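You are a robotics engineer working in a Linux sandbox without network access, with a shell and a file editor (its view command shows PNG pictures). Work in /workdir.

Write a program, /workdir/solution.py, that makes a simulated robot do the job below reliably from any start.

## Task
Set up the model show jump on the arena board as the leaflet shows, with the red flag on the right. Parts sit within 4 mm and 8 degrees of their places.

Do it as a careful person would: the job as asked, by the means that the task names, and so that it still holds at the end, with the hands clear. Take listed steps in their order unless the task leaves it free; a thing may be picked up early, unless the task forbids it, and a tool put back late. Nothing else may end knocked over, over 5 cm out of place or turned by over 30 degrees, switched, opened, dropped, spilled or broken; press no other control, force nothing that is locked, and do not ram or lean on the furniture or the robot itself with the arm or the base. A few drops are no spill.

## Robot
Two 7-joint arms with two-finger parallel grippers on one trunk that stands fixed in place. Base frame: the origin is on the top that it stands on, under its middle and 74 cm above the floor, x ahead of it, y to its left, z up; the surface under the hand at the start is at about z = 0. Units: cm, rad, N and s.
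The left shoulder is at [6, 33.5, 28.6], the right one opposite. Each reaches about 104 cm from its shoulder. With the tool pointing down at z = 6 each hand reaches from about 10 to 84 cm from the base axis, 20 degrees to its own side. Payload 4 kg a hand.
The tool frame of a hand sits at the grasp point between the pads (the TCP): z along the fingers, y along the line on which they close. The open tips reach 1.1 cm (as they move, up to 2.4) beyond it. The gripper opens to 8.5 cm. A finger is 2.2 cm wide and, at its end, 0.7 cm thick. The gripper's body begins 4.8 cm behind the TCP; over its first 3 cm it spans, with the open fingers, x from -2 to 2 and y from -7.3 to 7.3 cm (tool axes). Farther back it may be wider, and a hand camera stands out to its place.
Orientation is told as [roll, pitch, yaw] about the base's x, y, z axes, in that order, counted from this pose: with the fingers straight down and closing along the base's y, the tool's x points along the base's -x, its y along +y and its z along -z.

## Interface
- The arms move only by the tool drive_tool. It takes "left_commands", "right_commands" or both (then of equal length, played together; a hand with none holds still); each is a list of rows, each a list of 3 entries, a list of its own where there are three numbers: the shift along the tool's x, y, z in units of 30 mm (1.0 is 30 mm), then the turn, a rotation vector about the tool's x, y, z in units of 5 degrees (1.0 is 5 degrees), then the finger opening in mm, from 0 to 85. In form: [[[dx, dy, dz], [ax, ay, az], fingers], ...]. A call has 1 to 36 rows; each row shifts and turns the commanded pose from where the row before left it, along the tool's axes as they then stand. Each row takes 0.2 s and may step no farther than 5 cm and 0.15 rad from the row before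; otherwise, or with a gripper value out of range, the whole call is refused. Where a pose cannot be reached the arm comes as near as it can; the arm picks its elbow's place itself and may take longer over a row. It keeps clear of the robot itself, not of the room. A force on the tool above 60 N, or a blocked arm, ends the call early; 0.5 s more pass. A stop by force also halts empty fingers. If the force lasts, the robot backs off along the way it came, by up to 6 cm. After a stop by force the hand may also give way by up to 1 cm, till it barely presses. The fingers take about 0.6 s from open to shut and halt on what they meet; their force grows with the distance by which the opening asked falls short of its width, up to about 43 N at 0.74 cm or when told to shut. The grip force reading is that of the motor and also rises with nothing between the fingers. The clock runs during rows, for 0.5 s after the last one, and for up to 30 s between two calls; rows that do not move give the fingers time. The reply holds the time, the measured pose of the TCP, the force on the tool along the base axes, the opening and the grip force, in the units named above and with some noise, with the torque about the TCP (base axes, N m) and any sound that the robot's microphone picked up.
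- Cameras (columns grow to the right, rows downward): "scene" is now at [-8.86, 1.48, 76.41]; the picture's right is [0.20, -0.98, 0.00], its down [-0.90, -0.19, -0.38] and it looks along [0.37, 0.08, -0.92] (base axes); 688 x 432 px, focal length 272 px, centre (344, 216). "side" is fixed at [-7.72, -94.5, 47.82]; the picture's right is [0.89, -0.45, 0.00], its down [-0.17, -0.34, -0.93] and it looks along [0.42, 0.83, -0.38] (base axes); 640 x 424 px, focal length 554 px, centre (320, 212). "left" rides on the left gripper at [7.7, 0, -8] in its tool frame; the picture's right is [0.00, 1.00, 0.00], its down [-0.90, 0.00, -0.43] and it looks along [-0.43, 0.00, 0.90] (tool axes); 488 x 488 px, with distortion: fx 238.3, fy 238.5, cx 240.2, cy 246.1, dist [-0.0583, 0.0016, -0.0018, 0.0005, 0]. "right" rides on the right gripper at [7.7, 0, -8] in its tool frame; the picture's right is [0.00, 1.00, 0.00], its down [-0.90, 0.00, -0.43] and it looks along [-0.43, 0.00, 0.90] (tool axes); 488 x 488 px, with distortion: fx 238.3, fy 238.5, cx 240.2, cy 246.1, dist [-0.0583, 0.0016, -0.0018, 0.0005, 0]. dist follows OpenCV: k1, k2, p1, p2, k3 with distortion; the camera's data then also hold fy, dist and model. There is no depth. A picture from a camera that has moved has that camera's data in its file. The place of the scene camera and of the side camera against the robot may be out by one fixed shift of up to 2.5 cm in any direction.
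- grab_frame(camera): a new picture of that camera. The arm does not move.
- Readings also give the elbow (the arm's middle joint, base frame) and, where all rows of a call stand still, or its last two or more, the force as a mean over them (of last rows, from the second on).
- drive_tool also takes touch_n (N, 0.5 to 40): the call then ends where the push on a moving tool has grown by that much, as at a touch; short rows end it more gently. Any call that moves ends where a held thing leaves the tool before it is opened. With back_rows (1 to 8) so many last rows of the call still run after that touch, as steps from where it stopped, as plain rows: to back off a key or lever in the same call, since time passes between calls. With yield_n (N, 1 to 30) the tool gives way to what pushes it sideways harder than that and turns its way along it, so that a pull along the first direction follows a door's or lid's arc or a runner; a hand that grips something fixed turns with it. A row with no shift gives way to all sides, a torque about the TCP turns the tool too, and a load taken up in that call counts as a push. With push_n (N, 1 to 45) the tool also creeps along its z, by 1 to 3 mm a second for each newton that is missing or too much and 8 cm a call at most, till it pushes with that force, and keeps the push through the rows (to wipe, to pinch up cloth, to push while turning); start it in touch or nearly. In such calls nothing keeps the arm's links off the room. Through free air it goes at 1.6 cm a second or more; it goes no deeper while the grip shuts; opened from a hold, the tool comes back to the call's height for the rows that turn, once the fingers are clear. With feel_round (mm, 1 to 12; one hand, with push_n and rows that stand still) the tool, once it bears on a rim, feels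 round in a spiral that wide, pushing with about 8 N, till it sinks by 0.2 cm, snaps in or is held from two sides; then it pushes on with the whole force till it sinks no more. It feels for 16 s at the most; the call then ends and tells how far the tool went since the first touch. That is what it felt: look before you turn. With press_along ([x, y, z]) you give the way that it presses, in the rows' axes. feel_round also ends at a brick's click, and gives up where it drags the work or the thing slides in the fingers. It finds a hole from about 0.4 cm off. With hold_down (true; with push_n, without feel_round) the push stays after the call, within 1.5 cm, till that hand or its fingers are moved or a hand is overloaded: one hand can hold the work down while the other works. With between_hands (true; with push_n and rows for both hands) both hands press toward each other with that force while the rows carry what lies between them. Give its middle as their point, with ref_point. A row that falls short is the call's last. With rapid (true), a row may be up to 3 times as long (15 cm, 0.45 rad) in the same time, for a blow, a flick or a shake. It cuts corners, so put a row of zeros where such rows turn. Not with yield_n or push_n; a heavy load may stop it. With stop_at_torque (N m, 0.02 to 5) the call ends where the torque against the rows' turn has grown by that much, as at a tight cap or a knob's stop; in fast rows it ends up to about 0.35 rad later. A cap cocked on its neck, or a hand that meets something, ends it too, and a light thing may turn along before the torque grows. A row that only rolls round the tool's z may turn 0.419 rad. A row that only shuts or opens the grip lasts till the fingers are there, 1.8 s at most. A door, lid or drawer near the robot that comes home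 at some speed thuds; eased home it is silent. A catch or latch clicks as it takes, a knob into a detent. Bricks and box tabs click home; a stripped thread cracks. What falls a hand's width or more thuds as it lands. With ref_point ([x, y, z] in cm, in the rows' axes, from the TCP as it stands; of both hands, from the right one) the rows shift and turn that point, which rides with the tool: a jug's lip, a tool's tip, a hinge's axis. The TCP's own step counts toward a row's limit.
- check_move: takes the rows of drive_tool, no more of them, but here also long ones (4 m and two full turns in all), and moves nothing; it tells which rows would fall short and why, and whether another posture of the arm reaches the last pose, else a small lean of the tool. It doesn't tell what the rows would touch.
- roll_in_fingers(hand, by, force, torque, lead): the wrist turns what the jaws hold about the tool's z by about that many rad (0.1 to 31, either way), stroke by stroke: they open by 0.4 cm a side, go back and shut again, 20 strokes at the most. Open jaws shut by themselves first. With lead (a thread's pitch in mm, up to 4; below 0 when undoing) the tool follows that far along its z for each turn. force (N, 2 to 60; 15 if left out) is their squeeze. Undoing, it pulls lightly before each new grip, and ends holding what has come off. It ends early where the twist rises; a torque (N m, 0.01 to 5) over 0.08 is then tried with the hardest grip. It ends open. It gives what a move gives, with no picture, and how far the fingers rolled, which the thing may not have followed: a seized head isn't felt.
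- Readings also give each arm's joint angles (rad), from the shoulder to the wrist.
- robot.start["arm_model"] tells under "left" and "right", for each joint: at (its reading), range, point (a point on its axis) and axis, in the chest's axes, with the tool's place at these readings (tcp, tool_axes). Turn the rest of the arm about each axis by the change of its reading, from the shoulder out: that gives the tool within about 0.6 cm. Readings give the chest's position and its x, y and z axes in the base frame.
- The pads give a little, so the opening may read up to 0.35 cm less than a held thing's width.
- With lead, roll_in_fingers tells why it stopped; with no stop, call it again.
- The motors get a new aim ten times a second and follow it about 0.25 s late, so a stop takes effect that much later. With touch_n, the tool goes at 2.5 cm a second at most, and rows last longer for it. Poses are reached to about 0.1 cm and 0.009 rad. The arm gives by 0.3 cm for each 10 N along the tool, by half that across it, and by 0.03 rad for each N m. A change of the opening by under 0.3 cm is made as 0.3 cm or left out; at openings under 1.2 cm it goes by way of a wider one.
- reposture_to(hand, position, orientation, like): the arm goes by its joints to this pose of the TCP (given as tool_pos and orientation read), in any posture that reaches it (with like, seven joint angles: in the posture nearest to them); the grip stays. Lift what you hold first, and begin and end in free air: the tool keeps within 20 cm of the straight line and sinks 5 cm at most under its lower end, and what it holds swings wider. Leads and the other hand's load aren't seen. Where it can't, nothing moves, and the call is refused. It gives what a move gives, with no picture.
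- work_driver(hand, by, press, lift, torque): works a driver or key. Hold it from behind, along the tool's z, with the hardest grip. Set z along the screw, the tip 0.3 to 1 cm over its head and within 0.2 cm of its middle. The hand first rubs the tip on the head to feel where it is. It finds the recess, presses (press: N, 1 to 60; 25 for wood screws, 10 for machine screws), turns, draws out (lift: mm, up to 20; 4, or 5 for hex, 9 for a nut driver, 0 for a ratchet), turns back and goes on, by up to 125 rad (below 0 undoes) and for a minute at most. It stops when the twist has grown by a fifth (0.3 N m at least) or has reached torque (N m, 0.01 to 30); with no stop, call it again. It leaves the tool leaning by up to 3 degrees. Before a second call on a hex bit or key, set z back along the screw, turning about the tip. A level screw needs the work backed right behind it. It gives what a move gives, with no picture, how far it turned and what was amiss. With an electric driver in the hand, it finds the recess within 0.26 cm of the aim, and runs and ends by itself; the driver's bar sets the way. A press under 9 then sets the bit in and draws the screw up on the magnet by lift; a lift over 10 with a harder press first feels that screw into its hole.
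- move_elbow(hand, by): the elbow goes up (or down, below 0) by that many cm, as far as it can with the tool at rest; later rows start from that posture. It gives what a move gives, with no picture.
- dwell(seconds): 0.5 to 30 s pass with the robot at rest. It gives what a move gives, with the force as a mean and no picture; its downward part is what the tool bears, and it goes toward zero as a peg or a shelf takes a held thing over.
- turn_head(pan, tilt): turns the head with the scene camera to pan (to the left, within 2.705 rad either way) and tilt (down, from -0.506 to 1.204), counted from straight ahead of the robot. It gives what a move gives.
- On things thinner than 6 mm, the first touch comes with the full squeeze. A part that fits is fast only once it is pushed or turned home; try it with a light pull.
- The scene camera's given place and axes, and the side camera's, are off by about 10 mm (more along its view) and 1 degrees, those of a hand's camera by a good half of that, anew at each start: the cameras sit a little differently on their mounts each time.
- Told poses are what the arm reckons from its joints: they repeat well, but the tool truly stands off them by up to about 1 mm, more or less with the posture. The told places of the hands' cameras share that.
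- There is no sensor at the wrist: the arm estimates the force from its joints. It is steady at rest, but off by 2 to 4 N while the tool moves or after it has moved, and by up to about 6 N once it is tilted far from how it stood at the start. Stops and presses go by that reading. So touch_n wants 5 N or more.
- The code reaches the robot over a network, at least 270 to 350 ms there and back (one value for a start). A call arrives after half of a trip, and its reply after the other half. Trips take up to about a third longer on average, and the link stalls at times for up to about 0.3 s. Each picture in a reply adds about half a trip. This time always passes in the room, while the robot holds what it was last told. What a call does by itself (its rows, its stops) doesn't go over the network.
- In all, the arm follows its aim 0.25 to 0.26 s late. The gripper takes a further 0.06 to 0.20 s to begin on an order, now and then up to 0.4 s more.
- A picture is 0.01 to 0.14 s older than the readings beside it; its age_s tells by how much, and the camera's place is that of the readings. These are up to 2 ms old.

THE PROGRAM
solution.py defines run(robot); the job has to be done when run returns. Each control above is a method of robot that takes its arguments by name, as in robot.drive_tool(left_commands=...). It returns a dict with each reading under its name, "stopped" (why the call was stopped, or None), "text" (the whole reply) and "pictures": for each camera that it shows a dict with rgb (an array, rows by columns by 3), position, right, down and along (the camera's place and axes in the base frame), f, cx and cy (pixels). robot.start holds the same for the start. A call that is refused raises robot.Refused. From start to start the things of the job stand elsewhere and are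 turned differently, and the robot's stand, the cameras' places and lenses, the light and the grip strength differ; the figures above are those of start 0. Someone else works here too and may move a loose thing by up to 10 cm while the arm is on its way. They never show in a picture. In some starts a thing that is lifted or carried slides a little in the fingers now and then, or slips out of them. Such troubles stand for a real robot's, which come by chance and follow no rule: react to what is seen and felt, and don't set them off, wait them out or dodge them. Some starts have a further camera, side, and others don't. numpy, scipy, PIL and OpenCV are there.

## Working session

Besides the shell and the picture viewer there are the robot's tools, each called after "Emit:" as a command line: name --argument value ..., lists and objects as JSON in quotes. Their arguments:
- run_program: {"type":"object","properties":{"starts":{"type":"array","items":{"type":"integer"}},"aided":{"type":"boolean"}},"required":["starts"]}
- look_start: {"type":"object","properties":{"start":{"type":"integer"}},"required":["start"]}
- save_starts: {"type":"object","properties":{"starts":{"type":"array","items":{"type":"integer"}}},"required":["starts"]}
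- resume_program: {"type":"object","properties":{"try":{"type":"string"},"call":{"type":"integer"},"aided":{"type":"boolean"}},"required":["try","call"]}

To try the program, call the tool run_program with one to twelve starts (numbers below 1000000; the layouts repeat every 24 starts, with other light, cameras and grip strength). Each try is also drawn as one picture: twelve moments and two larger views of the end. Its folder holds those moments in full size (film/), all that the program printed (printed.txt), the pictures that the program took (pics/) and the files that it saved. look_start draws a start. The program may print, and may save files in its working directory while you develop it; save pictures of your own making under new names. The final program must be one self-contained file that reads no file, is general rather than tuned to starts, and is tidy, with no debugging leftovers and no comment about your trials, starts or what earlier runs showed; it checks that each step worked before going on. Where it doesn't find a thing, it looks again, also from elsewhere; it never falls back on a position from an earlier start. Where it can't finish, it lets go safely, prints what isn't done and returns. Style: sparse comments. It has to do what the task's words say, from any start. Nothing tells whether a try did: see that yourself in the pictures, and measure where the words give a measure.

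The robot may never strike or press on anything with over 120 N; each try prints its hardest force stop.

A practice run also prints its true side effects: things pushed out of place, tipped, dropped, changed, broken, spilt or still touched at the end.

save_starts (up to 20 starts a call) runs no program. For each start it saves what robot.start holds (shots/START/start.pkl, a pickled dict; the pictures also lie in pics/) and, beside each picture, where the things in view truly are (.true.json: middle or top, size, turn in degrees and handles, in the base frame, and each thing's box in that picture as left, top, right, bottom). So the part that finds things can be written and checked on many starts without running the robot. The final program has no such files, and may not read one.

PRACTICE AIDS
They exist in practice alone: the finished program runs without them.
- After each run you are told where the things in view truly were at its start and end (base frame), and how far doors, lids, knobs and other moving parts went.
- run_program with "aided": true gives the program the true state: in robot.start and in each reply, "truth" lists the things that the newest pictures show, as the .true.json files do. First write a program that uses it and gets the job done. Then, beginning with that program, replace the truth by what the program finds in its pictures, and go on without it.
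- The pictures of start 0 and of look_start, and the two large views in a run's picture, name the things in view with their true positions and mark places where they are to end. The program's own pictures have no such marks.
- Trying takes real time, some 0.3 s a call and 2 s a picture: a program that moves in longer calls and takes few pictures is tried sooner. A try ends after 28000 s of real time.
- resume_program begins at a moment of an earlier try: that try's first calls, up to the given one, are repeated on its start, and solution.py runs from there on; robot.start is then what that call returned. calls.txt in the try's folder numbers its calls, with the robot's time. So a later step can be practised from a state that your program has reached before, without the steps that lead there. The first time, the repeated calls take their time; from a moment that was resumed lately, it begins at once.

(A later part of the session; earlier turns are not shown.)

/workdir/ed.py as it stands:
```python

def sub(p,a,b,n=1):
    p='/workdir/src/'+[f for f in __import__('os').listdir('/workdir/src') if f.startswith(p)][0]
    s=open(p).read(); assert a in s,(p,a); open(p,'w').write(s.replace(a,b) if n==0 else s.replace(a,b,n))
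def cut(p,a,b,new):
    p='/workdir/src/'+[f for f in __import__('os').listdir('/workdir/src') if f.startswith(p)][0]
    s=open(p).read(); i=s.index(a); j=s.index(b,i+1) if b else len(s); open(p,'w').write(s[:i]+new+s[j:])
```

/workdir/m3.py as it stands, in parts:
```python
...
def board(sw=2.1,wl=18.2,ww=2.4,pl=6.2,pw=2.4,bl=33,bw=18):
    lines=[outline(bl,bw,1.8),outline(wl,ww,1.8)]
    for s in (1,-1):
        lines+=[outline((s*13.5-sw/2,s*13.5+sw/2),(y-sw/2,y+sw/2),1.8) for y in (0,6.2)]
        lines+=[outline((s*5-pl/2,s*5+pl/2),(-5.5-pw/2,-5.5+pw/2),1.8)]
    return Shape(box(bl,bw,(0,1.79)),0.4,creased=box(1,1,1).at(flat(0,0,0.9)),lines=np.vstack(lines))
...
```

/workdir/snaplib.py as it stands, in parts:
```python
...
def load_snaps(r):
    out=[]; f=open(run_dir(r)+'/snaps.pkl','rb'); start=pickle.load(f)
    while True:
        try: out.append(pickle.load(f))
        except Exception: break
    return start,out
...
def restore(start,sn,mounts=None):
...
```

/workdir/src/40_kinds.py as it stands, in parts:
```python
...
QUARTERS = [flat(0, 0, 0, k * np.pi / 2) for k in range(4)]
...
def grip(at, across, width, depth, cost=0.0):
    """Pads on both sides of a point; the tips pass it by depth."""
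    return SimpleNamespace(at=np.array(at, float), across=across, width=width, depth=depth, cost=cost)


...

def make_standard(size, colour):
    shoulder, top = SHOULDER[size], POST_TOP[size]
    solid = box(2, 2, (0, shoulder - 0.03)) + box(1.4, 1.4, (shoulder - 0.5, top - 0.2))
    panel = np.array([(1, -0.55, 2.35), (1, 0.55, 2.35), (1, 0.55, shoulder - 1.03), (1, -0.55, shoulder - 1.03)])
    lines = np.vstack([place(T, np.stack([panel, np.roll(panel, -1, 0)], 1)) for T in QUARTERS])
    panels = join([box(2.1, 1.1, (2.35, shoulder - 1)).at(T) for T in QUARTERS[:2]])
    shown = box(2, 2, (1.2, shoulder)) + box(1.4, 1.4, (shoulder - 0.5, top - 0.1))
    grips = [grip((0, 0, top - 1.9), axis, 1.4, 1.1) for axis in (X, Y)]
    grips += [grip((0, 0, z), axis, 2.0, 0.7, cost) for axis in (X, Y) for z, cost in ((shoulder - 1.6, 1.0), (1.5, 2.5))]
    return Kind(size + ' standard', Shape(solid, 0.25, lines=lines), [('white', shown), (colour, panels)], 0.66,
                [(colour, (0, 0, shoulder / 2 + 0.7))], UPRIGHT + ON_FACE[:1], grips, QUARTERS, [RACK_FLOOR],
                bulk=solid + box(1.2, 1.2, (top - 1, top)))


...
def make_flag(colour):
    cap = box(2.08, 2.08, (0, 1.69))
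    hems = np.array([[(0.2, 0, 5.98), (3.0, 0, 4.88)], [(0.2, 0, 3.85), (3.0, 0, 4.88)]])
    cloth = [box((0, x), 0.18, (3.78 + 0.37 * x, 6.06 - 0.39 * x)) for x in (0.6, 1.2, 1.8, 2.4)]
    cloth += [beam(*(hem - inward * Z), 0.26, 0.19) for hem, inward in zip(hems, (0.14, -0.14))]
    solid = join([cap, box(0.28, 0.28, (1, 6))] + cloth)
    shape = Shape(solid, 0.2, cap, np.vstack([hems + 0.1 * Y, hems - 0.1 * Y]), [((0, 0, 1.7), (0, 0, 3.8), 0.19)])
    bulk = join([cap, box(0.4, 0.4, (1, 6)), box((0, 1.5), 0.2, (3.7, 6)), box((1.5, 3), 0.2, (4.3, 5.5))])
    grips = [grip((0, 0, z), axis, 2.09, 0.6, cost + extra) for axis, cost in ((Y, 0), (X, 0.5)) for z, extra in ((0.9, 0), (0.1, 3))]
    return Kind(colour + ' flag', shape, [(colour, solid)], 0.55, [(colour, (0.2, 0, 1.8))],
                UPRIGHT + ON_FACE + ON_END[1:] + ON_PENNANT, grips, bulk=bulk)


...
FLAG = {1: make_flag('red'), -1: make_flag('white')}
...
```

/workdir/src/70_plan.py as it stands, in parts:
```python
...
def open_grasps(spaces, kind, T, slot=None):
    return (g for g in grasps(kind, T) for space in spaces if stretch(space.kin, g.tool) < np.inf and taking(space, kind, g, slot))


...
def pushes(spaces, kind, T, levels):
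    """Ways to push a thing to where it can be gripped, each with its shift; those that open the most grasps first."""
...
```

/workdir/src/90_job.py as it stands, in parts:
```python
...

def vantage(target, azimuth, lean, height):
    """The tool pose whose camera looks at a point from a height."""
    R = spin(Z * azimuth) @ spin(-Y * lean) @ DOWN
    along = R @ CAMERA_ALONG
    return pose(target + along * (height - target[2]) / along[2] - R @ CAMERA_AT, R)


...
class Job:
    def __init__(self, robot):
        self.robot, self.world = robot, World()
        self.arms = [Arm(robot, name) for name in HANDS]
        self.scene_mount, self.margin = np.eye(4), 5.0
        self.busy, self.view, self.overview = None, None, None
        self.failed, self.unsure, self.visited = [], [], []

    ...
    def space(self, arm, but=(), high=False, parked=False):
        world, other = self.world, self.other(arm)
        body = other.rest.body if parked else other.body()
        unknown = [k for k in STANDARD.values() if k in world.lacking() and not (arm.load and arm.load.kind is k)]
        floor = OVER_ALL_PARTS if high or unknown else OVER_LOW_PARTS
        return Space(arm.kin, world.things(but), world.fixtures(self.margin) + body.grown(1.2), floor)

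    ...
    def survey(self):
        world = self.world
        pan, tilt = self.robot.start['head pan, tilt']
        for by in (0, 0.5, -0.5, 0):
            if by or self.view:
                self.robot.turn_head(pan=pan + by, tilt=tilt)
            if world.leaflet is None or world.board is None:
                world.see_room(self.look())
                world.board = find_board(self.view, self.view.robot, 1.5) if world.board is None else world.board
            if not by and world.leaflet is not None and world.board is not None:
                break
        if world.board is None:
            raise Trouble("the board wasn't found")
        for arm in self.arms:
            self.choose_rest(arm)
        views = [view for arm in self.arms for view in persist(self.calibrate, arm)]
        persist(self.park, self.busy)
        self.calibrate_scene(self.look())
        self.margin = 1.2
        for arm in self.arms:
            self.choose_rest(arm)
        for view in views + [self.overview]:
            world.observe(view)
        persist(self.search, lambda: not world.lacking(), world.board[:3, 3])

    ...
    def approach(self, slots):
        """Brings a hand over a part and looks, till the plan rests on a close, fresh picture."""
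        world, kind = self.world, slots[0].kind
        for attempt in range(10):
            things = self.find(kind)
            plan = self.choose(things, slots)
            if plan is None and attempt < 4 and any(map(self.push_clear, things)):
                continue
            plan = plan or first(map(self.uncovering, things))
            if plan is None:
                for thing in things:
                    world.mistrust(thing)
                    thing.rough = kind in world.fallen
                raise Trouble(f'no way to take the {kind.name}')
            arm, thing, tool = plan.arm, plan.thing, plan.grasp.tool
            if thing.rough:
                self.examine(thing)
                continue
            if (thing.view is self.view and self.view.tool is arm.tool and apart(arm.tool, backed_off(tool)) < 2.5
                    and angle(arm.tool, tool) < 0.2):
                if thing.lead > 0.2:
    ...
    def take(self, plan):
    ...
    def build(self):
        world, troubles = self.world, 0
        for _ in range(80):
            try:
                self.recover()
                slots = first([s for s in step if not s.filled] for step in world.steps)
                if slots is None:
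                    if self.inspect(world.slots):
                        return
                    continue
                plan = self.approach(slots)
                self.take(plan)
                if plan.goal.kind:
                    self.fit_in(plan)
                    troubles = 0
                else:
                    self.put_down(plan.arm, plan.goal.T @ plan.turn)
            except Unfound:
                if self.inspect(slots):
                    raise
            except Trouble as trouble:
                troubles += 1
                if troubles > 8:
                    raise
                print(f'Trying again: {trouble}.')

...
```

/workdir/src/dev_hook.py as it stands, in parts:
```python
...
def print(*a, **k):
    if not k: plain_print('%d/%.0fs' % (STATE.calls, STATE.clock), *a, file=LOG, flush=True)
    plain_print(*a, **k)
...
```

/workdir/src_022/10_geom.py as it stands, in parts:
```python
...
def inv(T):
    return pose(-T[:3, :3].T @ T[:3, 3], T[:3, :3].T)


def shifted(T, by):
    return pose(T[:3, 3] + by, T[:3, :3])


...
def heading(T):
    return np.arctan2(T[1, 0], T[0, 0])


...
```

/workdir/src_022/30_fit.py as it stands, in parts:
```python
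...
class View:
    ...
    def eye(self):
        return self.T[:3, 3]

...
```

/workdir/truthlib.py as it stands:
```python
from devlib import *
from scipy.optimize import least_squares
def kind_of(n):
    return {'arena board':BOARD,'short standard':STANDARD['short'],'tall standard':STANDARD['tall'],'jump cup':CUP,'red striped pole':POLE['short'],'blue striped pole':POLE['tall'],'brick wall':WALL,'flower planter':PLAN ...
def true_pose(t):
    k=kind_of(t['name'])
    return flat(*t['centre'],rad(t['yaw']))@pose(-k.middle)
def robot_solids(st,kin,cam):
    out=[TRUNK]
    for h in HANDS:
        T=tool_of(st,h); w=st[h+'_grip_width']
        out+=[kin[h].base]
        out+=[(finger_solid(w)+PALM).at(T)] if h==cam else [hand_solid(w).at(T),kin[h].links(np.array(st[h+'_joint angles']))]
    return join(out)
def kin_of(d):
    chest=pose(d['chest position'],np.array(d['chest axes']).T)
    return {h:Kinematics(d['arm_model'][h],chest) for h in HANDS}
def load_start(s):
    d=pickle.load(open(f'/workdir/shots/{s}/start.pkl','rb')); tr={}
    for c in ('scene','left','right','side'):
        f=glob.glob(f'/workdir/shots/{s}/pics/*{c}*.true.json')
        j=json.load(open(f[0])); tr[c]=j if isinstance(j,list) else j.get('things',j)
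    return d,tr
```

```bash
cd /workdir && python - <<'EOF'
from ed import *
sub('40',"""for z, extra in ((0.9, 0), (0.1, 3))]
""","""for z, extra in ((0.9, 0), (0.1, 3))]
    grips += [grip(0.85 * Z + 0.75 * T[:3, 0], Z, 1.69, 0.4, 4) for T in QUARTERS]
""")
EOF
cat > w6.py <<'EOF'
from snaplib import *
for r,i in (('039_start1307',3),('039_start1307',7),('040_start1307',9)):
    start,S=load_snaps('/workdir/runs/'+r); sn=S[i+1]; job,arm,v=restore(start,sn); w=job.world
    th=[t for t in w.loose if t.kind is FLAG[-1]][0]
    if r[:3]=='039' and i==3:
        th.T=shifted(th.T,np.array([48.84,1.63,1.07])-th.T[:3,3])
    for job.margin in (1.2,0.4):
        sp=[job.space(a,[th],parked=True) for a in job.arms]; t0=time.time()
        G=list(open_grasps(sp,th.kind,th.T))
        print(r,job.margin,(inv(w.board)@th.T)[:3].round(1).tolist(),'grasps',[(g.width,round(float(g.cost),1)) for g in G][:6])
        P=pushes(sp,th.kind,th.T,w.levels); print('   pushes',[(w.board[:3,:3].T@p[-1]).round(1)[:2].tolist() for p in P],'%.0fs'%(time.time()-t0))
EOF
export OMP_NUM_THREADS=1 OPENBLAS_NUM_THREADS=1; python w6.py
```

```text
039_start1307 1.2 [[0.6, -0.2, -0.7, 15.1], [0.8, 0.1, 0.6, -11.8], [-0.0, -1.0, 0.2, 1.1]] grasps [(1.69, 6.6), (1.69, 6.6), (1.69, 6.6), (1.69, 6.6), (1.69, 4.0), (1.69, 4.0)]
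   pushes [] 4s
039_start1307 0.4 [[0.6, -0.2, -0.7, 15.1], [0.8, 0.1, 0.6, -11.8], [-0.0, -1.0, 0.2, 1.1]] grasps [(2.09, 6.2), (1.69, 6.6), (1.69, 6.6), (1.69, 6.6), (1.69, 6.6), (1.69, 4.0)]
   pushes [[2.9, 0.7], [-3.0, 0.4]] 8s
039_start1307 1.2 [[0.5, -0.2, -0.8, 14.2], [0.9, 0.1, 0.5, -11.3], [-0.1, -1.0, 0.3, 1.1]] grasps [(1.69, 4.0), (1.69, 4.0), (1.69, 4.7), (1.69, 4.7), (1.69, 4.6), (1.69, 4.6)]
   pushes [] 5s
039_start1307 0.4 [[0.5, -0.2, -0.8, 14.2], [0.9, 0.1, 0.5, -11.3], [-0.1, -1.0, 0.3, 1.1]] grasps [(1.69, 4.0), (1.69, 4.0), (1.69, 4.7), (1.69, 4.7), (1.69, 4.6), (1.69, 4.6)]
   pushes [] 5s
040_start1307 1.2 [[0.4, -0.2, -0.9, 17.9], [0.9, 0.1, 0.4, -10.7], [-0.0, -1.0, 0.3, 1.0]] grasps []
   pushes [] 4s
040_start1307 0.4 [[0.4, -0.2, -0.9, 17.9], [0.9, 0.1, 0.4, -10.7], [-0.0, -1.0, 0.3, 1.0]] grasps [(2.09, 3.5), (2.09, 3.5), (2.09, 4.2), (2.09, 4.2), (2.09, 4.9), (2.09, 4.9)]
   pushes [] 4s
```

```bash
cd /workdir && python - <<'EOF'
from ed import *
sub('90',"""def vantage(target""","""WIDE_MARGIN, MARGIN, TIGHT_MARGIN = 5.0, 1.2, 0.4  # kept from the leaflet and the house wall


def vantage(target""")
sub('90',"self.scene_mount, self.margin = np.eye(4), 5.0","self.scene_mount, self.margin = np.eye(4), WIDE_MARGIN")
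sub('90',"        self.margin = 1.2\n","        self.margin = MARGIN\n")
sub('90',"""            if plan is None:
                for thing in things:
""","""            if plan is None:
                self.margin = TIGHT_MARGIN
                for thing in things:
""")
sub('90',"""                self.take(plan)
                if plan""","""                self.take(plan)
                self.margin = MARGIN
                if plan""")
EOF
./build.sh dev src/dev_resume.py; cat v/f1.txt | sed 's/standard/st/g' | cut -c1-200 | grep -c ok;  grep FAIL v/f[12].txt | cut -c1-250
```

```text
2591 solution.py
19
v/f2.txt:4 2 FAIL red flag up [ 0. -1.  0.] [ 9. -6.] cpu 76 OFF-red pole>S1:l0 red pole:l0 OFF-red pole>S1:l0 red pole:l0 OFF-red pole>S1:l0 red pole:l0 TROUBLE no way
v/f2.txt:9 2 FAIL white flag up [ 0. -1.  0.] [ 8. -4.] cpu 149 OFF-red pole>S1:r0 red pole:r0 OFF-red pole>S1:r0 red pole:r0 OFF-red pole>S1:r0 red pole:r0 TROUBLE no way
```

Emit:
resume_program --try "038_start1307" --call 357 --aided true

```text
start 1307: the program ran to its end; ended at 1126 s after 68 calls; force stops 0; side effects: none; picture: runs/041_start1307/film.png
truly, at the start (base frame, cm): arena board middle [32.1, 11.3, 0.9], turned 9.0 degrees; short standard middle [44.7, 46.8, 6.6], turned -101.0 degrees; jump cup middle [25.2, -6.7, 0.8], turned 164.0 degrees; short standard middle [42.6, 35.8, 6.6], turned -101.0 degrees; jump cup middle [43.1, -27.4, 0.8], turned -50.0 degrees; red striped pole middle [22.2, 42.0, 1.8], turned -78.0 degrees; tall standard middle [45.8, 52.3, 8.6], turned -101.0 degrees; jump cup middle [31.5, -10.6, 0.8], turned 25.0 degrees; tall standard middle [43.7, 41.3, 8.6], turned -101.0 degrees; jump cup middle [39.4, -5.0, 0.8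], turned 30.0 degrees; blue striped pole middle [27.1, 43.0, 1.8], turned -78.0 degrees; brick wall middle [20.7, -25.9, 2.5], turned -100.0 degrees; flower planter middle [27.9, -20.6, 1.6], turned -122.0 degrees; white flag middle [48.6, -14.7, 3.0], turned 123.0 degrees; flower planter middle [39.0, -16.4, 1.6], turned 176.0 degrees; red flag middle [41.5, -11.2, 3.0], turned 35.0 degrees
truly, at the end (base frame, cm): arena board middle [32.2, 11.2, 0.9], turned 8.0 degrees; short standard middle [18.8, 9.4, 6.7], turned -82.0 degrees; jump cup middle [19.9, 9.5, 8.9], turned 8.0 degrees; short standard middle [45.6, 13.1, 6.7], turned -82.0 degrees; jump cup middle [19.0, 15.7, 11.9], turned 8.0 degrees; red striped pole middle [32.2, 11.3, 9.1], turned -172.0 degrees; tall standard middle [18.0, 15.5, 8.7], turned 98.0 degrees; jump cup middle [43.6, 19.1, 11.9], turned -172.0 degrees; tall standard middle [44.7, 19.2, 8.7], turned 98.0 degrees; jump cup middle [44.5, 13.0, 8.9], turned -172.0 degrees; blue striped pole middle [31.3, 17.3, 12.1], turned 8.0 degrees; brick wall middle [32.2, 11.2, 3.8], turned -172.0 degrees; flower planter middle [28.0, 5.1, 2.9], turned -172.0 degrees; white flag middle [17.0, 15.4, 18.4], turned -172.0 degrees; flower planter middle [37.9, 6.4, 2.9], turned -172.0 degrees; red flag middle [45.7, 19.3, 18.4], turned 8.0 degrees
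The jump is set up.
```

```bash
cd /workdir && sed -i "s#^RESUME = .*#RESUME = ('/workdir/runs/038_start1310/snaps.pkl', 150)#" src/dev_resume.py && ./build.sh dev src/dev_resume.py; grep -n "PIC 150\|PIC 149\|slipped" runs/038_start1310/log.txt
```

```text
2591 solution.py
844:442/1190s PIC 149 left <module>>take>study
851:444/1199s Trying again: the red flag slipped out of the fingers.
853:446/1204s PIC 150 left inspect>look_at>look_from
```

Emit:
resume_program --try "038_start1310" --call 446 --aided true

```text
start 1310: the program ran to its end; ended at 1350 s after 62 calls; force stops 0; side effects: none; picture: runs/042_start1310/film.png
truly, at the start (base frame, cm): arena board middle [28.9, 23.4, 0.9], turned 87.0 degrees; short standard middle [38.7, 59.7, 6.6], turned -89.0 degrees; jump cup middle [39.7, -6.8, 0.8], turned -91.0 degrees; short standard middle [39.0, 48.5, 6.6], turned -89.0 degrees; jump cup middle [40.2, -24.8, 0.8], turned -149.0 degrees; red striped pole middle [19.2, 55.0, 1.8], turned -86.0 degrees; tall standard middle [38.6, 65.3, 8.6], turned -89.0 degrees; jump cup middle [43.2, 11.4, 0.8], turned -161.0 degrees; tall standard middle [38.8, 54.1, 8.6], turned -89.0 degrees; jump cup middle [27.6, 0.2, 0.8], turned -116.0 degrees; blue striped pole middle [24.2, 55.3, 1.8], turned -86.0 degrees; brick wall middle [17.8, -8.4, 2.5], turned 18.0 degrees; flower planter middle [35.7, -0.2, 1.6], turned -172.0 degrees; white flag middle [43.9, -2.8, 3.0], turned -94.0 degrees; flower planter middle [7.0, 7.1, 1.6], turned 61.0 degrees; red flag middle [54.4, -2.9, 3.0], turned 118.0 degrees
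truly, at the end (base frame, cm): arena board middle [28.9, 23.4, 0.9], turned 86.0 degrees; short standard middle [29.9, 36.9, 6.7], turned -5.0 degrees; jump cup middle [21.9, 11.4, 11.9], turned 86.0 degrees; short standard middle [28.0, 10.0, 6.7], turned -94.0 degrees; jump cup middle [23.7, 36.2, 11.9], turned -94.0 degrees; red striped pole middle [28.9, 23.3, 9.1], turned 86.0 degrees; tall standard middle [21.8, 10.4, 8.7], turned 176.0 degrees; jump cup middle [29.8, 35.8, 8.9], turned -94.0 degrees; tall standard middle [23.7, 37.3, 8.7], turned -94.0 degrees; jump cup middle [28.0, 11.0, 8.9], turned 86.0 degrees; blue striped pole middle [22.8, 23.8, 12.1], turned 86.0 degrees; brick wall middle [29.0, 23.5, 3.8], turned -94.0 degrees; flower planter middle [34.1, 18.1, 2.9], turned -94.0 degrees; white flag middle [21.8, 9.4, 18.4], turned -94.0 degrees; flower planter middle [34.7, 28.1, 2.9], turned 86.0 degrees; red flag middle [23.7, 38.3, 18.4], turned 86.0 degrees
The jump is set up.
```

```bash
cd /workdir && cp -r src src_023; grep "choose\|triang\|push_\|Trying" runs/042_start1310/log.txt runs/041_start1307/log.txt | cut -c6-220; cat v/f1.txt | sed 's/standard/st/g' | cut -c1-200 | grep -c ok;  grep FAIL v/f1.txt | cut -c1-250; grep -n "tall standard" runs/038_start1310/log.txt | head -20 | cut -c1-260
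```

```text
042_start1310/log.txt:10/1227s triangulate ('red flag', '[31.96 35.58  1.83] y81.1 t0.0', 'up 1.00', [0.87, 0.8, 0.86], 'lead 0.41') (1.4s)
042_start1310/log.txt:10/1227s choose ('red flag', '[31.96 35.58  1.83] y81.1 t0.0', 'left', 'w', 2.09, '[33.45 35.34  4.72] y-8.9 t37.0', 'the red flag', 'cost 5.3') (1.9s)
042_start1310/log.txt:14/1239s choose ('red flag', '[31.95 35.61  1.8 ] y81.7 t0.0', 'left', 'w', 2.09, '[33.44 35.39  4.69] y171.7 t37.0', 'the red flag', 'cost 6.3') (2.0s)
042_start1310/log.txt:17/1252s choose ('red flag', '[32.06 35.64  1.8 ] y81.9 t0.0', 'left', 'w', 2.09, '[33.55 35.43  4.69] y172.0 t37.0', 'the red flag', 'cost 5.4') (1.8s)
042_start1310/log.txt:32/1284s choose ('white flag', '[43.92 -1.89  0.  ] y-93.8 t0.0', 'left', 'w', 2.09, '[43.92 -1.89  2.7 ] y86.2 t0.0', 'the white flag', 'cost 0.5') (0.0s)
042_start1310/log.txt:34/1289s choose ('white flag', '[44.02 -1.95  0.  ] y-94.9 t0.1', 'left', 'w', 2.09, '[44.03 -1.95  2.7 ] y85.1 t0.0', 'the white flag', 'cost -0.4') (0.1s)
041_start1307/log.txt:8/914s triangulate ('white flag', '[48.83  1.66  1.07] y58.6 t76.5', 'up 0.23', [0.86, 0.83, 0.81], 'lead 1.00') (1.8s)
041_start1307/log.txt:8/914s choose ('white flag', '[48.83  1.66  1.07] y58.6 t76.5', 'right', 'w', 1.69, '[48.68  1.76  3.96] y-121.4 t13.5', 'STAGE', 'cost 13.3') (23.5s)
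041_start1307/log.txt:11/949s choose ('white flag', '[48.87  1.71  1.02] y58.9 t76.5', 'right', 'w', 1.69, '[48.71  1.81  3.9 ] y-121.2 t13.5', 'STAGE', 'cost 12.6') (23.5s)
041_start1307/log.txt:32/1025s triangulate ('white flag', '[32.63 -3.12  1.06] y-135.5 t90.0', 'up 0.00', [0.83, 0.85, 0.8], 'lead 1.00') (1.9s)
041_start1307/log.txt:32/1025s choose ('white flag', '[32.63 -3.12  1.06] y-135.5 t90.0', 'right', 'w', 2.09, '[34.66 -5.18  2.57] y134.5 t53.0', 'STAGE', 'cost 7.0') (1.3s)
041_start1307/log.txt:35/1039s choose ('white flag', '[32.67 -3.14  1.04] y-135.5 t90.0', 'right', 'w', 2.09, '[34.7  -5.2   2.57] y134.6 t53.0', 'STAGE', 'cost 6.2') (1.4s)
041_start1307/log.txt:47/1071s choose ('white flag', '[25.93 -6.92  0.  ] y89.6 t0.0', 'right', 'w', 2.09, '[25.93 -6.92  2.7 ] y89.6 t0.0', 'the white flag', 'cost 0.4') (0.0s)
041_start1307/log.txt:49/1077s choose ('white flag', '[26.08 -7.04  0.  ] y89.6 t0.0', 'right', 'w', 2.09, '[26.08 -7.04  2.7 ] y89.6 t0.0', 'the white flag', 'cost -0.4') (0.1s)
48
63:49/132s observe ('lack', ['wall', 'planter', 'short standard', 'tall standard', 'cup'], [('blue pole', '[24.3  55.19  1.8 ] y-86.3 t0.0', 0.28, 0.98), ('red pole', '[19.31 54.87  1.78] y-86.2 t0.0', 0.27, 0.88), ('short standard', '[38.94 59.81  0.47] y-85.
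64:49/132s observe ('lack', ['short standard', 'tall standard', 'cup'], [('planter', '[35.75 -0.31  0.  ] y-172.3 t0.0', 0.16, 1.0), ('cup', '[28.03  1.06  0.  ] y-116.1 t0.0', 0.15, 1.0), ('white flag', '[44.04 -1.97  0.  ] y-95.4 t0.0', 0.2, 0.72), ('planter
65:49/132s observe ('lack', ['tall standard'], [('blue pole', '[24.35 55.21  1.75] y-86.4 t0.0', 0.3, 1.0), ('red pole', '[19.32 54.89  1.73] y-86.3 t0.0', 0.32, 1.0), ('red flag', '[55.   -4.26  0.  ] y116.3 t0.0', 0.98, 0.47), ('short standard', '[39.12 48.4
66:49/132s observe ('lack', ['tall standard'], [('white flag', '[44.06 -2.14  0.  ] y-98.3 t0.0', 0.24, 0.97), ('red flag', '[54.85 -4.14  0.  ] y114.7 t0.0', 0.38, 0.52), ('cup', '[44.22 11.62  0.  ] y-160.9 t0.0', 0.17, 0.99)]) (1.6s)
67:49/132s observe ('lack', ['tall standard'], [('planter', '[35.69 -0.17  0.  ] y-172.0 t0.0', 0.16, 1.0), ('cup', '[27.98  1.19  0.  ] y-114.3 t0.0', 0.16, 1.0), ('white flag', '[43.99 -1.87  0.  ] y-95.5 t0.0', 0.19, 1.0), ('red flag', '[54.8 -3.8  0. ] y11
68:49/132s observe ('lack', ['tall standard'], [('blue pole', '[24.26 55.4   1.74] y-86.4 t0.0', 0.33, 1.0), ('red pole', '[19.26 55.09  1.75] y-86.4 t0.0', 0.32, 1.0)]) (2.1s)
69:49/132s observe ('lack', ['tall standard'], [('planter', '[35.67 -0.26  0.  ] y-172.1 t0.0', 0.21, 1.0), ('white flag', '[43.97 -1.94  0.  ] y-96.5 t0.0', 0.21, 1.0), ('red flag', '[54.79 -3.86  0.  ] y117.5 t0.0', 0.26, 0.67), ('cup', '[44.2  11.77  0.  ] 
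70:49/132s observe ('lack', ['tall standard'], [('blue pole', '[24.21 55.42  1.74] y-86.2 t0.0', 0.31, 1.0), ('red pole', '[19.2  55.07  1.74] y-86.1 t0.0', 0.32, 1.0), ('short standard', '[39.06 48.62  0.52] y91.8 t0.1', 0.19, 1.0)]) (1.3s)
71:49/132s observe ('lack', ['tall standard'], []) (0.0s)
74:51/157s observe ('lack', ['tall standard'], [('planter', '[6.91 7.17 0.  ] y60.7 t0.1', 0.17, 1.0)]) (0.1s)
77:53/161s observe ('lack', ['tall standard'], [('planter', '[35.57 -0.06  0.  ] y-172.4 t0.0', 0.25, 1.0), ('white flag', '[43.89 -1.71  0.  ] y-95.0 t0.0', 0.2, 1.0), ('red flag', '[54.73 -3.67  0.  ] y119.0 t0.0', 0.18, 0.84), ('cup', '[39.57 -5.63  0.  ] y
81:56/177s observe ('lack', ['tall standard'], [('short standard', '[38.76 59.73  0.47] y-88.0 t0.0', 0.3, 1.0), ('tall standard', '[38.69 65.34  0.54] y-3.3 t0.0', 0.54, 1.0), ('wall', '[17.48 -8.7   0.  ] y17.3 t0.0', 1.01, 1.0)]) (1.2s)
84:58/183s observe ('lack', [], [('blue pole', '[24.32 55.18  1.71] y-86.5 t0.0', 0.21, 1.0), ('red pole', '[19.33 54.87  1.7 ] y-86.5 t0.0', 0.22, 1.0), ('short standard', '[38.88 59.61  0.49] y-89.6 t0.0', 0.16, 1.0), ('short standard', '[39.06 48.33  0.5 ] 
254:142/408s observe ('lack', [], [('blue pole', '[24.19 55.3   1.68] y-86.6 t0.0', 0.24, 1.0), ('red pole', '[19.18 54.97  1.71] y-86.5 t0.0', 0.25, 1.0), ('tall standard', '[38.66 65.39  0.51] y3.3 t0.0', 0.34, 1.0), ('short standard', '[38.87 48.63  0.46] y
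301:163/456s observe ('lack', [], [('blue pole', '[24.15 55.28  1.71] y-86.5 t0.0', 0.18, 1.0), ('red pole', '[19.17 54.99  1.75] y-86.5 t0.0', 0.21, 1.0), ('short standard', '[37.89 59.48  0.47] y-86.2 t0.0', 0.18, 1.0), ('tall standard', '[37.71 65.05  0.51]
330:178/490s choose ('tall standard', '[38.33 55.52  0.5 ] y95.7 t0.1', 'left', 'w', 1.4, '[38.32 55.52 16.12] y5.7 t0.0', 'the left tall standard', 'cost 0.5') (0.5s)
333:180/494s observe ('lack', ['tall standard'], [('tall standard', '[37.66 64.95  0.54] y4.6 t0.0', 0.15, 1.0), ('tall standard', '[38.33 55.52  0.5 ] y95.7 t0.1', 0.3, 'DOUBT')]) (1.5s)
336:182/499s observe ('lack', ['tall standard'], [('tall standard', '[38.33 55.52  0.5 ] y95.7 t0.1', 0.3, 'DOUBT')]) (2.0s)
339:184/505s observe ('lack', ['tall standard'], [('blue pole', '[24.24 55.28  1.68] y-86.4 t0.0', 0.18, 1.0), ('red pole', '[19.23 54.96  1.71] y-86.5 t0.0', 0.19, 1.0), ('tall standard', '[38.33 55.52  0.5 ] y95.7 t0.1', 0.3, 'DOUBT')]) (2.0s)
343:187/518s observe ('lack', ['tall standard'], [('blue pole', '[24.29 55.33  1.71] y-86.4 t0.0', 0.15, 1.0), ('red pole', '[19.28 55.03  1.73] y-86.3 t0.0', 0.15, 1.0), ('tall standard', '[37.74 64.99  0.58] y2.9 t0.1', 0.16, 1.0), ('tall standard', '[38.33 
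```

```bash
cd /workdir && sed -n 250,305p runs/038_start1310/log.txt | grep -v "see_\|likeness\|observe" | cut -c1-190; export OMP_NUM_THREADS=1; python - <<'EOF'
from snaplib import *
start,S=load_snaps('/workdir/runs/038_start1310')
last=None
for i,sn in enumerate(S[:75]):
    tr=[(t['name'][:5],t['centre'],t.get('tilt',0)) for t in sn['truth'] or [] if ('standard' in t['name'] or 'rack' in t['name']) and t.get('centre',[0,0])[1]>45]
    if tr and tr!=last and sn['call']>135: print(i,sn['call'],sn['where'][-2:],tr)
    last=tr
EOF
```

```text
139/404s     repos l travel>reposture 0 [38.2  42.34 16.66] y-57.6 t3.9 err [0.01 0.   0.  ] 0.08 w 6.86 F [-0.2, -0.5, 1.3] q [-0.5  0.3 -0.3  2.   0.2  0.9  1.1]  
140/407s     repos l travel>reposture 0 [39.13 48.38 20.58] y-84.1 t0.3 err [ 0.08  0.06 -0.04] 0.26 w 6.86 F [-0.6, -0.1, 0.2] q [-0.5  0.3 -0.   1.9  0.   1.   1.9]  
141/408s     drive l approach>travel 1 [39.02 48.32 20.58] y-84.1 t0.3 err [-0.03  0.   -0.04] 0.26 w 4.99 F [0.3, 0.2, -0.6] q [-0.5  0.3 -0.   1.9  0.   1.   1.9]  
142/408s PIC 41 left _run_code><module>>approach
142/408s choose ('short standard', '[38.87 48.63  0.46] y98.5 t0.1', 'left', 'w', 1.4, '[38.89 48.62 12.07] y-81.5 t0.1', 'the left short standard', 'cost -0.3') (0.4s)
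143/413s     drive l <module>>take 3 [38.89 48.61 20.57] y-81.4 t0.3 err [-0.01 -0.01 -0.  ] 0.36 w 2.89 F [1.1, -0.1, 0.7] q [-0.4  0.3 -0.   1.9  0.   1.   1.9]  
144/417s     drive l take>move 19 [38.91 48.6  12.08] y-81.5 t0.1 err [ 0.02 -0.02  0.01] 0.05 w 2.89 F [0.1, 0.5, 0.7] q [-0.5  0.4 -0.   2.   0.   0.7  1.9]  
145/419s     drive l take>set_fingers 3 [38.93 48.61 12.05] y-81.5 t0.0 err [ 0.03 -0.   -0.03] 0.11 w 1.4 F [0.4, 0.8, 0.4] q [-0.5  0.4 -0.   2.1  0.   0.7  1.9]  
146/419s PIC 42 left <module>>take>study
146/419s grip fit 0.85 moved [-0.07 -0.   -0.06] [ 0.1 -0.1 -0. ]
146/419s grip fit 0.85 moved [-0.07 -0.1  -0.06] [ 0.1 -0.1 -0. ]
146/419s grip fit 0.85 moved [-0.07  0.1  -0.06] [ 0. -0.  0.]
147/422s     drive l <module>>take 8 [38.89 48.62 18.07] y-81.5 t0.1 err [-0.02  0.01  0.  ] 0.05 w 1.4 F [-1.0, 0.2, -0.6] q [-0.5  0.3 -0.   2.   0.   0.9  1.9]  
148/427s     drive l bring>travel 20 [27.92  9.87 16.29] y-94.1 t0.2 err [-0.02  0.06 -0.04] 0.11 w 1.4 F [0.2, 1.6, 0.0] q [ 0.5  0.3 -0.4  2.1  0.1  0.8  0.7]  
149/427s PIC 43 left <module>>fit_in>sight_slot
149/427s sight_slot ('[28.02  9.79 12.12] y-94.0 t0.4', 'off', [-0.13, -0.03, 4.17]) (0.5s)
150/431s     drive l fit_in>poise 5 [27.99  9.8  14.23] y-94.1 t0.5 err [-0.03  0.01  0.01] 0.14 w 1.4 F [0.4, -0.2, 0.0] q [ 0.5  0.3 -0.4  2.1  0.2  0.7  0.6]  
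151/431s PIC 44 left fit_in>poise>sight_slot
151/431s sight_slot ('[27.97  9.79 12.14] y-94.0 t0.4', 'off', [0.01, 0.04, 2.09]) (0.5s)
152/435s     drive l seat>lower 24 [28.04  9.79 13.23] y-94.1 t0.6 err [0.04 0.03 2.11] 0.17 w 1.4 F [0.4, 0.9, 0.4] q [ 0.5  0.3 -0.4  2.2  0.2  0.7  0.6] TOUCH 
153/435s PIC 45 left fit_in>seat>sight_slot
153/435s sight_slot ('[27.97  9.82 12.16] y-94.0 t0.3', 'off', [0.06, 0.06, 1.07]) (0.5s)
153/435s standing_off above 1.08 beside 0.09 (0.0s)
154/438s     drive l fit_in>poise 5 [27.97  9.79 14.29] y-94.1 t0.4 err [ 0.   -0.03  0.03] 0.23 w 1.4 F [-0.7, 0.2, -0.4] q [ 0.5  0.3 -0.4  2.2  0.2  0.7  0.6]  
155/438s PIC 46 left fit_in>poise>sight_slot
155/438s sight_slot ('[27.95  9.81 12.17] y-94.0 t0.4', 'off', [0.02, -0.05, 2.12]) (0.5s)
156/444s     drive l seat>lower 25 [27.96  9.89 12.13] y-94.1 t0.2 err [0.02 0.03 1.08] 0.17 w 1.4 F [0.5, 0.9, 0.5] q [ 0.5  0.4 -0.4  2.2  0.2  0.6  0.6] TOUCH 
157/444s PIC 47 left fit_in>seat>sight_slot
157/444s sight_slot ('[27.98  9.85 12.16] y-94.0 t0.5', 'off', [-0.04, 0.11, -0.03]) (0.6s)
157/444s standing_off above -0.02 beside 0.12 (0.0s)
158/446s     drive l let_go>move 1 [27.97  9.88 12.13] y-94.1 t0.1 err [ 0.01 -0.01 -0.05] 0.17 w 1.4 F [0.3, 0.9, 0.6] q [ 0.5  0.4 -0.4  2.2  0.2  0.6  0.6]  
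159/448s     drive l let_go>set_fingers 3 [27.96  9.87 12.23] y-94.1 t0.1 err [-0.   -0.02  0.06] 0.12 w 2.18 F [0.5, -0.1, 0.6] q [ 0.5  0.4 -0.4  2.2  0.2  0.6  0.6]  
160/450s     drive l fit_in>let_go 7 [27.93  9.86 20.73] y-94.1 t0.2 err [-0.   -0.02  0.05] 0.13 w 2.18 F [0.4, 0.3, -0.4] q [ 0.4  0.2 -0.4  2.   0.1  0.9  0.7]  
161/450s PIC 48 left _run_code><module>>fit_in
161/450s choose ('short standard', '[38.88 59.61  0.49] y-89.6 t0.0', 'left', 'w', 1.4, '[38.88 59.61 12.1 ] y-89.6 t0.0', 'the right short standard', 'cost 0.6') (0.2s)
162/456s     drive l approach>travel 18 [38.76 59.65 20.61] y-89.7 t0.4 err [-0.13  0.04  0.01] 0.37 w 4.99 F [-0.9, -0.4, 0.3] q [-0.7  0.4 -0.   1.7  0.   1.   2.2]  
163/456s PIC 49 left _run_code><module>>approach
163/456s choose ('short standard', '[37.89 59.48  0.47] y-86.2 t0.0', 'left', 'w', 1.4, '[37.88 59.49 12.09] y-86.2 t0.0', 'the right short standard', 'cost -0.1') (0.2s)
164/459s     drive l <module>>take 3 [37.82 59.41 20.6 ] y-86.0 t0.3 err [-0.06 -0.08  0.01] 0.39 w 2.92 F [0.4, 1.1, 0.3] q [-0.7  0.4  0.   1.8 -0.   1.   2.2]  
165/464s     drive l take>move 19 [37.81 59.5  12.02] y-85.9 t0.3 err [-0.07  0.01 -0.07] 0.40 w 2.92 F [0.6, -0.1, 1.0] q [-0.7  0.5 -0.   1.9 -0.   0.8  2.2]  
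166/466s     drive l take>set_fingers 3 [37.81 59.49 12.01] y-85.9 t0.3 err [-0.05 -0.   -0.06] 0.31 w 1.4 F [1.1, -0.1, 1.1] q [-0.7  0.5 -0.   1.9 -0.   0.8  2.2]  
42 146 ['take', 'study'] [('short', [38.7, 59.8, 6.6], 0), ('short', [38.9, 48.6, 6.6], 0), ('tall ', [38.5, 65.3, 8.6], 0), ('tall ', [38.8, 54.2, 8.6], 0)]
43 149 ['fit_in', 'sight_slot'] [('short', [38.0, 59.4, 6.6], 0), ('tall ', [37.6, 65.0, 8.6], 0), ('tall ', [38.3, 55.0, 8.6], 9)]
50 167 ['take', 'study'] [('short', [37.8, 59.4, 6.6], 1), ('tall ', [37.6, 65.0, 8.6], 0), ('tall ', [38.3, 55.0, 8.6], 9)]
51 170 ['fit_in', 'sight_slot'] [('tall ', [37.6, 65.0, 8.6], 0), ('tall ', [38.3, 55.1, 8.6], 10)]
74 221 ['take', 'study'] [('tall ', [37.6, 65.0, 8.6], 0), ('tall ', [38.2, 55.1, 8.6], 10)]
```

```bash
cd /workdir && export OMP_NUM_THREADS=1; cat > w8.py <<'EOF'
from snaplib import *
rows=[]
for d in sorted(glob.glob('/workdir/runs/03[1678]_start*')):
    start,S=load_snaps(d)
    for i,sn in enumerate(S[1:],1):
        if sn['where'][-1]!='study' or not S[i-1]['truth']: continue
        a=sn['arms'][sn['cam']]
        if abs(a['width']-1.4)>0.15 and abs(a['width']-2.0)>0.04: continue
        p=a['tool'][:3,3]
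        tr=[t for t in S[i-1]['truth'] if 'standard' in t['name'] and np.hypot(*(np.array(t['centre'][:2])-p[:2]))<2.5]
        est=[l for l in sn['loose'] if 'standard' in l[0] and np.hypot(*(l[1][:2,3]-p[:2]))<2.5]
        if not tr or not est or abs(est[0][1][2,3]-0.5)>0.25: continue
        e=(np.degrees(heading(est[0][1]))-tr[0]['yaw']+45)%90-45
        nxt=[t for s in S[i+1:i+3] for t in s['truth'] or [] if 'standard' in t['name']]
        rows.append((d[-13:],i,round(e,1),round(np.degrees(np.arccos(-a['tool'][2,2]))),(est[0][1][:2,3]-tr[0]['centre'][:2]).round(2).tolist()))
E=np.array([r[2] for r in rows]); print(len(E),'abs pct',np.percentile(np.abs(E),[50,75,90,95,99]))
for r in rows:
    if abs(r[2])>3.5: print(r)
EOF
python w8.py
```

```text
191 abs pct [ 1.2   1.95  3.1   5.   10.24]
('031_start1117', 41, np.float64(-5.4), 0, [-0.1, -0.01])
('031_start1117', 47, np.float64(4.4), 0, [-0.13, 0.02])
('031_start1118', 101, np.float64(4.1), 0, [-0.14, 0.11])
('031_start1119', 72, np.float64(3.8), 0, [-0.02, 0.0])
('036_start1103', 50, np.float64(-8.2), 12, [-0.05, 0.09])
('036_start1209', 38, np.float64(10.2), 0, [-0.1, 0.02])
('037_start1226', 41, np.float64(5.0), 53, [0.1, 0.02])
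('037_start1228', 53, np.float64(-5.1), 0, [-0.17, 0.02])
('037_start1230', 52, np.float64(5.5), 0, [-0.16, 0.05])
('037_start1239', 45, np.float64(10.6), 0, [-0.11, 0.2])
('037_start1239', 59, np.float64(5.0), 0, [-0.04, 0.2])
('037_start1239', 65, np.float64(4.0), 0, [-0.04, 0.16])
('038_start1305', 53, np.float64(10.6), 0, [-0.2, 0.02])
('038_start1306', 46, np.float64(7.5), 0, [-0.25, 0.02])
('038_start1307', 67, np.float64(4.3), 0, [-0.02, 0.0])
('038_start1310', 42, np.float64(7.5), 0, [-0.13, 0.13])
```

```bash
cd /workdir && export OMP_NUM_THREADS=1; cat > w8.py <<'EOF'
from snaplib import *
rows=[]
for d in sorted(glob.glob('/workdir/runs/03[1678]_start*')):
    start,S=load_snaps(d)
    for i,sn in enumerate(S[1:],1):
        if sn['where'][-1]!='study' or not S[i-1]['truth']: continue
        a=sn['arms'][sn['cam']]
        if abs(a['width']-1.4)>0.15 and abs(a['width']-2.0)>0.04: continue
        p=a['tool'][:3,3]
        tr=[t for t in S[i-1]['truth'] if 'standard' in t['name'] and np.hypot(*(np.array(t['centre'][:2])-p[:2]))<2.5]
        est=[l for l in sn['loose'] if 'standard' in l[0] and np.hypot(*(l[1][:2,3]-p[:2]))<2.5]
        if not tr or not est or abs(est[0][1][2,3]-0.5)>0.25: continue
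        e=(np.degrees(heading(est[0][1]))-tr[0]['yaw']+45)%90-45
        row=np.array([l[1][:2,3] for l in sn['loose'] if 'standard' in l[0] and not l[3] and l[2]<0.5 and abs(l[1][2,3]-0.5)<0.3]+[s[0][0,:2] for s in sn['stands'] if len(s[0])==1])
        _,sv,V=np.linalg.svd(row-row.mean(0))
        e2=(np.degrees(np.arctan2(V[0,1],V[0,0]))-tr[0]['yaw']+45)%90-45
        rows.append((d[-13:],i,float(round(e,1)),float(round(e2,1)),len(row),sv.round(2).tolist()))
E=np.array([r[2:4] for r in rows]); print(len(E),'abs pct',np.percentile(np.abs(E),[50,75,90,95,99],axis=0).T, 'resid',np.percentile([r[5][-1] for r in rows],[50,90,97]))
for r in rows:
    if abs(r[2])>5 or abs(r[3])>2 or r[5][-1]>0.25 or r[4]<3: print(r)
EOF
python w8.py
```

```text
191 abs pct [[ 1.2   1.95  3.1   5.   10.24]
 [ 0.3   0.5   0.7   1.05  2.42]] resid [0.05 0.16 0.47]
('031_start1110', 29, -1.1, -0.3, 2, [7.93, 0.0])
('031_start1117', 35, 2.1, 2.8, 2, [3.99, 0.0])
('031_start1117', 41, -5.4, 0.1, 4, [12.51, 0.07])
('031_start1124', 29, 0.8, 0.5, 2, [7.96, 0.0])
('036_start1103', 32, 2.4, 2.4, 4, [13.14, 0.4])
('036_start1103', 50, -8.2, 0.3, 4, [12.49, 0.04])
('036_start1209', 38, 10.2, 0.6, 4, [12.53, 0.09])
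('036_start1209', 44, 2.4, -2.3, 4, [12.5, 0.16])
('036_start1217', 36, 1.2, -0.9, 4, [12.22, 0.27])
('037_start1219', 49, 1.3, -0.1, 5, [12.73, 0.31])
('037_start1219', 55, -0.7, 0.3, 5, [12.7, 0.26])
('037_start1226', 35, -0.6, -2.6, 4, [12.35, 0.42])
('037_start1228', 53, -5.1, 0.0, 4, [12.53, 0.08])
('037_start1230', 52, 5.5, 0.5, 4, [12.55, 0.04])
('037_start1239', 45, 10.6, -0.1, 5, [13.26, 0.14])
('037_start1239', 51, -0.1, -0.2, 4, [7.97, 0.47])
('037_start1239', 53, 2.1, 0.6, 5, [12.68, 0.47])
('037_start1239', 59, 5.0, 0.8, 5, [12.66, 0.52])
('037_start1239', 65, 4.0, 0.5, 5, [12.63, 0.5])
('037_start1242', 35, -0.5, -2.1, 4, [12.9, 0.35])
('038_start1305', 53, 10.6, 0.3, 4, [12.6, 0.14])
('038_start1305', 59, -0.7, -1.6, 4, [12.49, 0.72])
('038_start1306', 46, 7.5, 0.1, 4, [12.55, 0.15])
('038_start1307', 60, 0.4, 2.3, 5, [12.77, 0.05])
('038_start1310', 42, 7.5, -0.3, 4, [12.45, 0.14])
('038_start1310', 74, 1.2, 0.7, 6, [12.29, 0.63])
('038_start1310', 101, -0.3, 0.7, 6, [12.28, 0.63])
```

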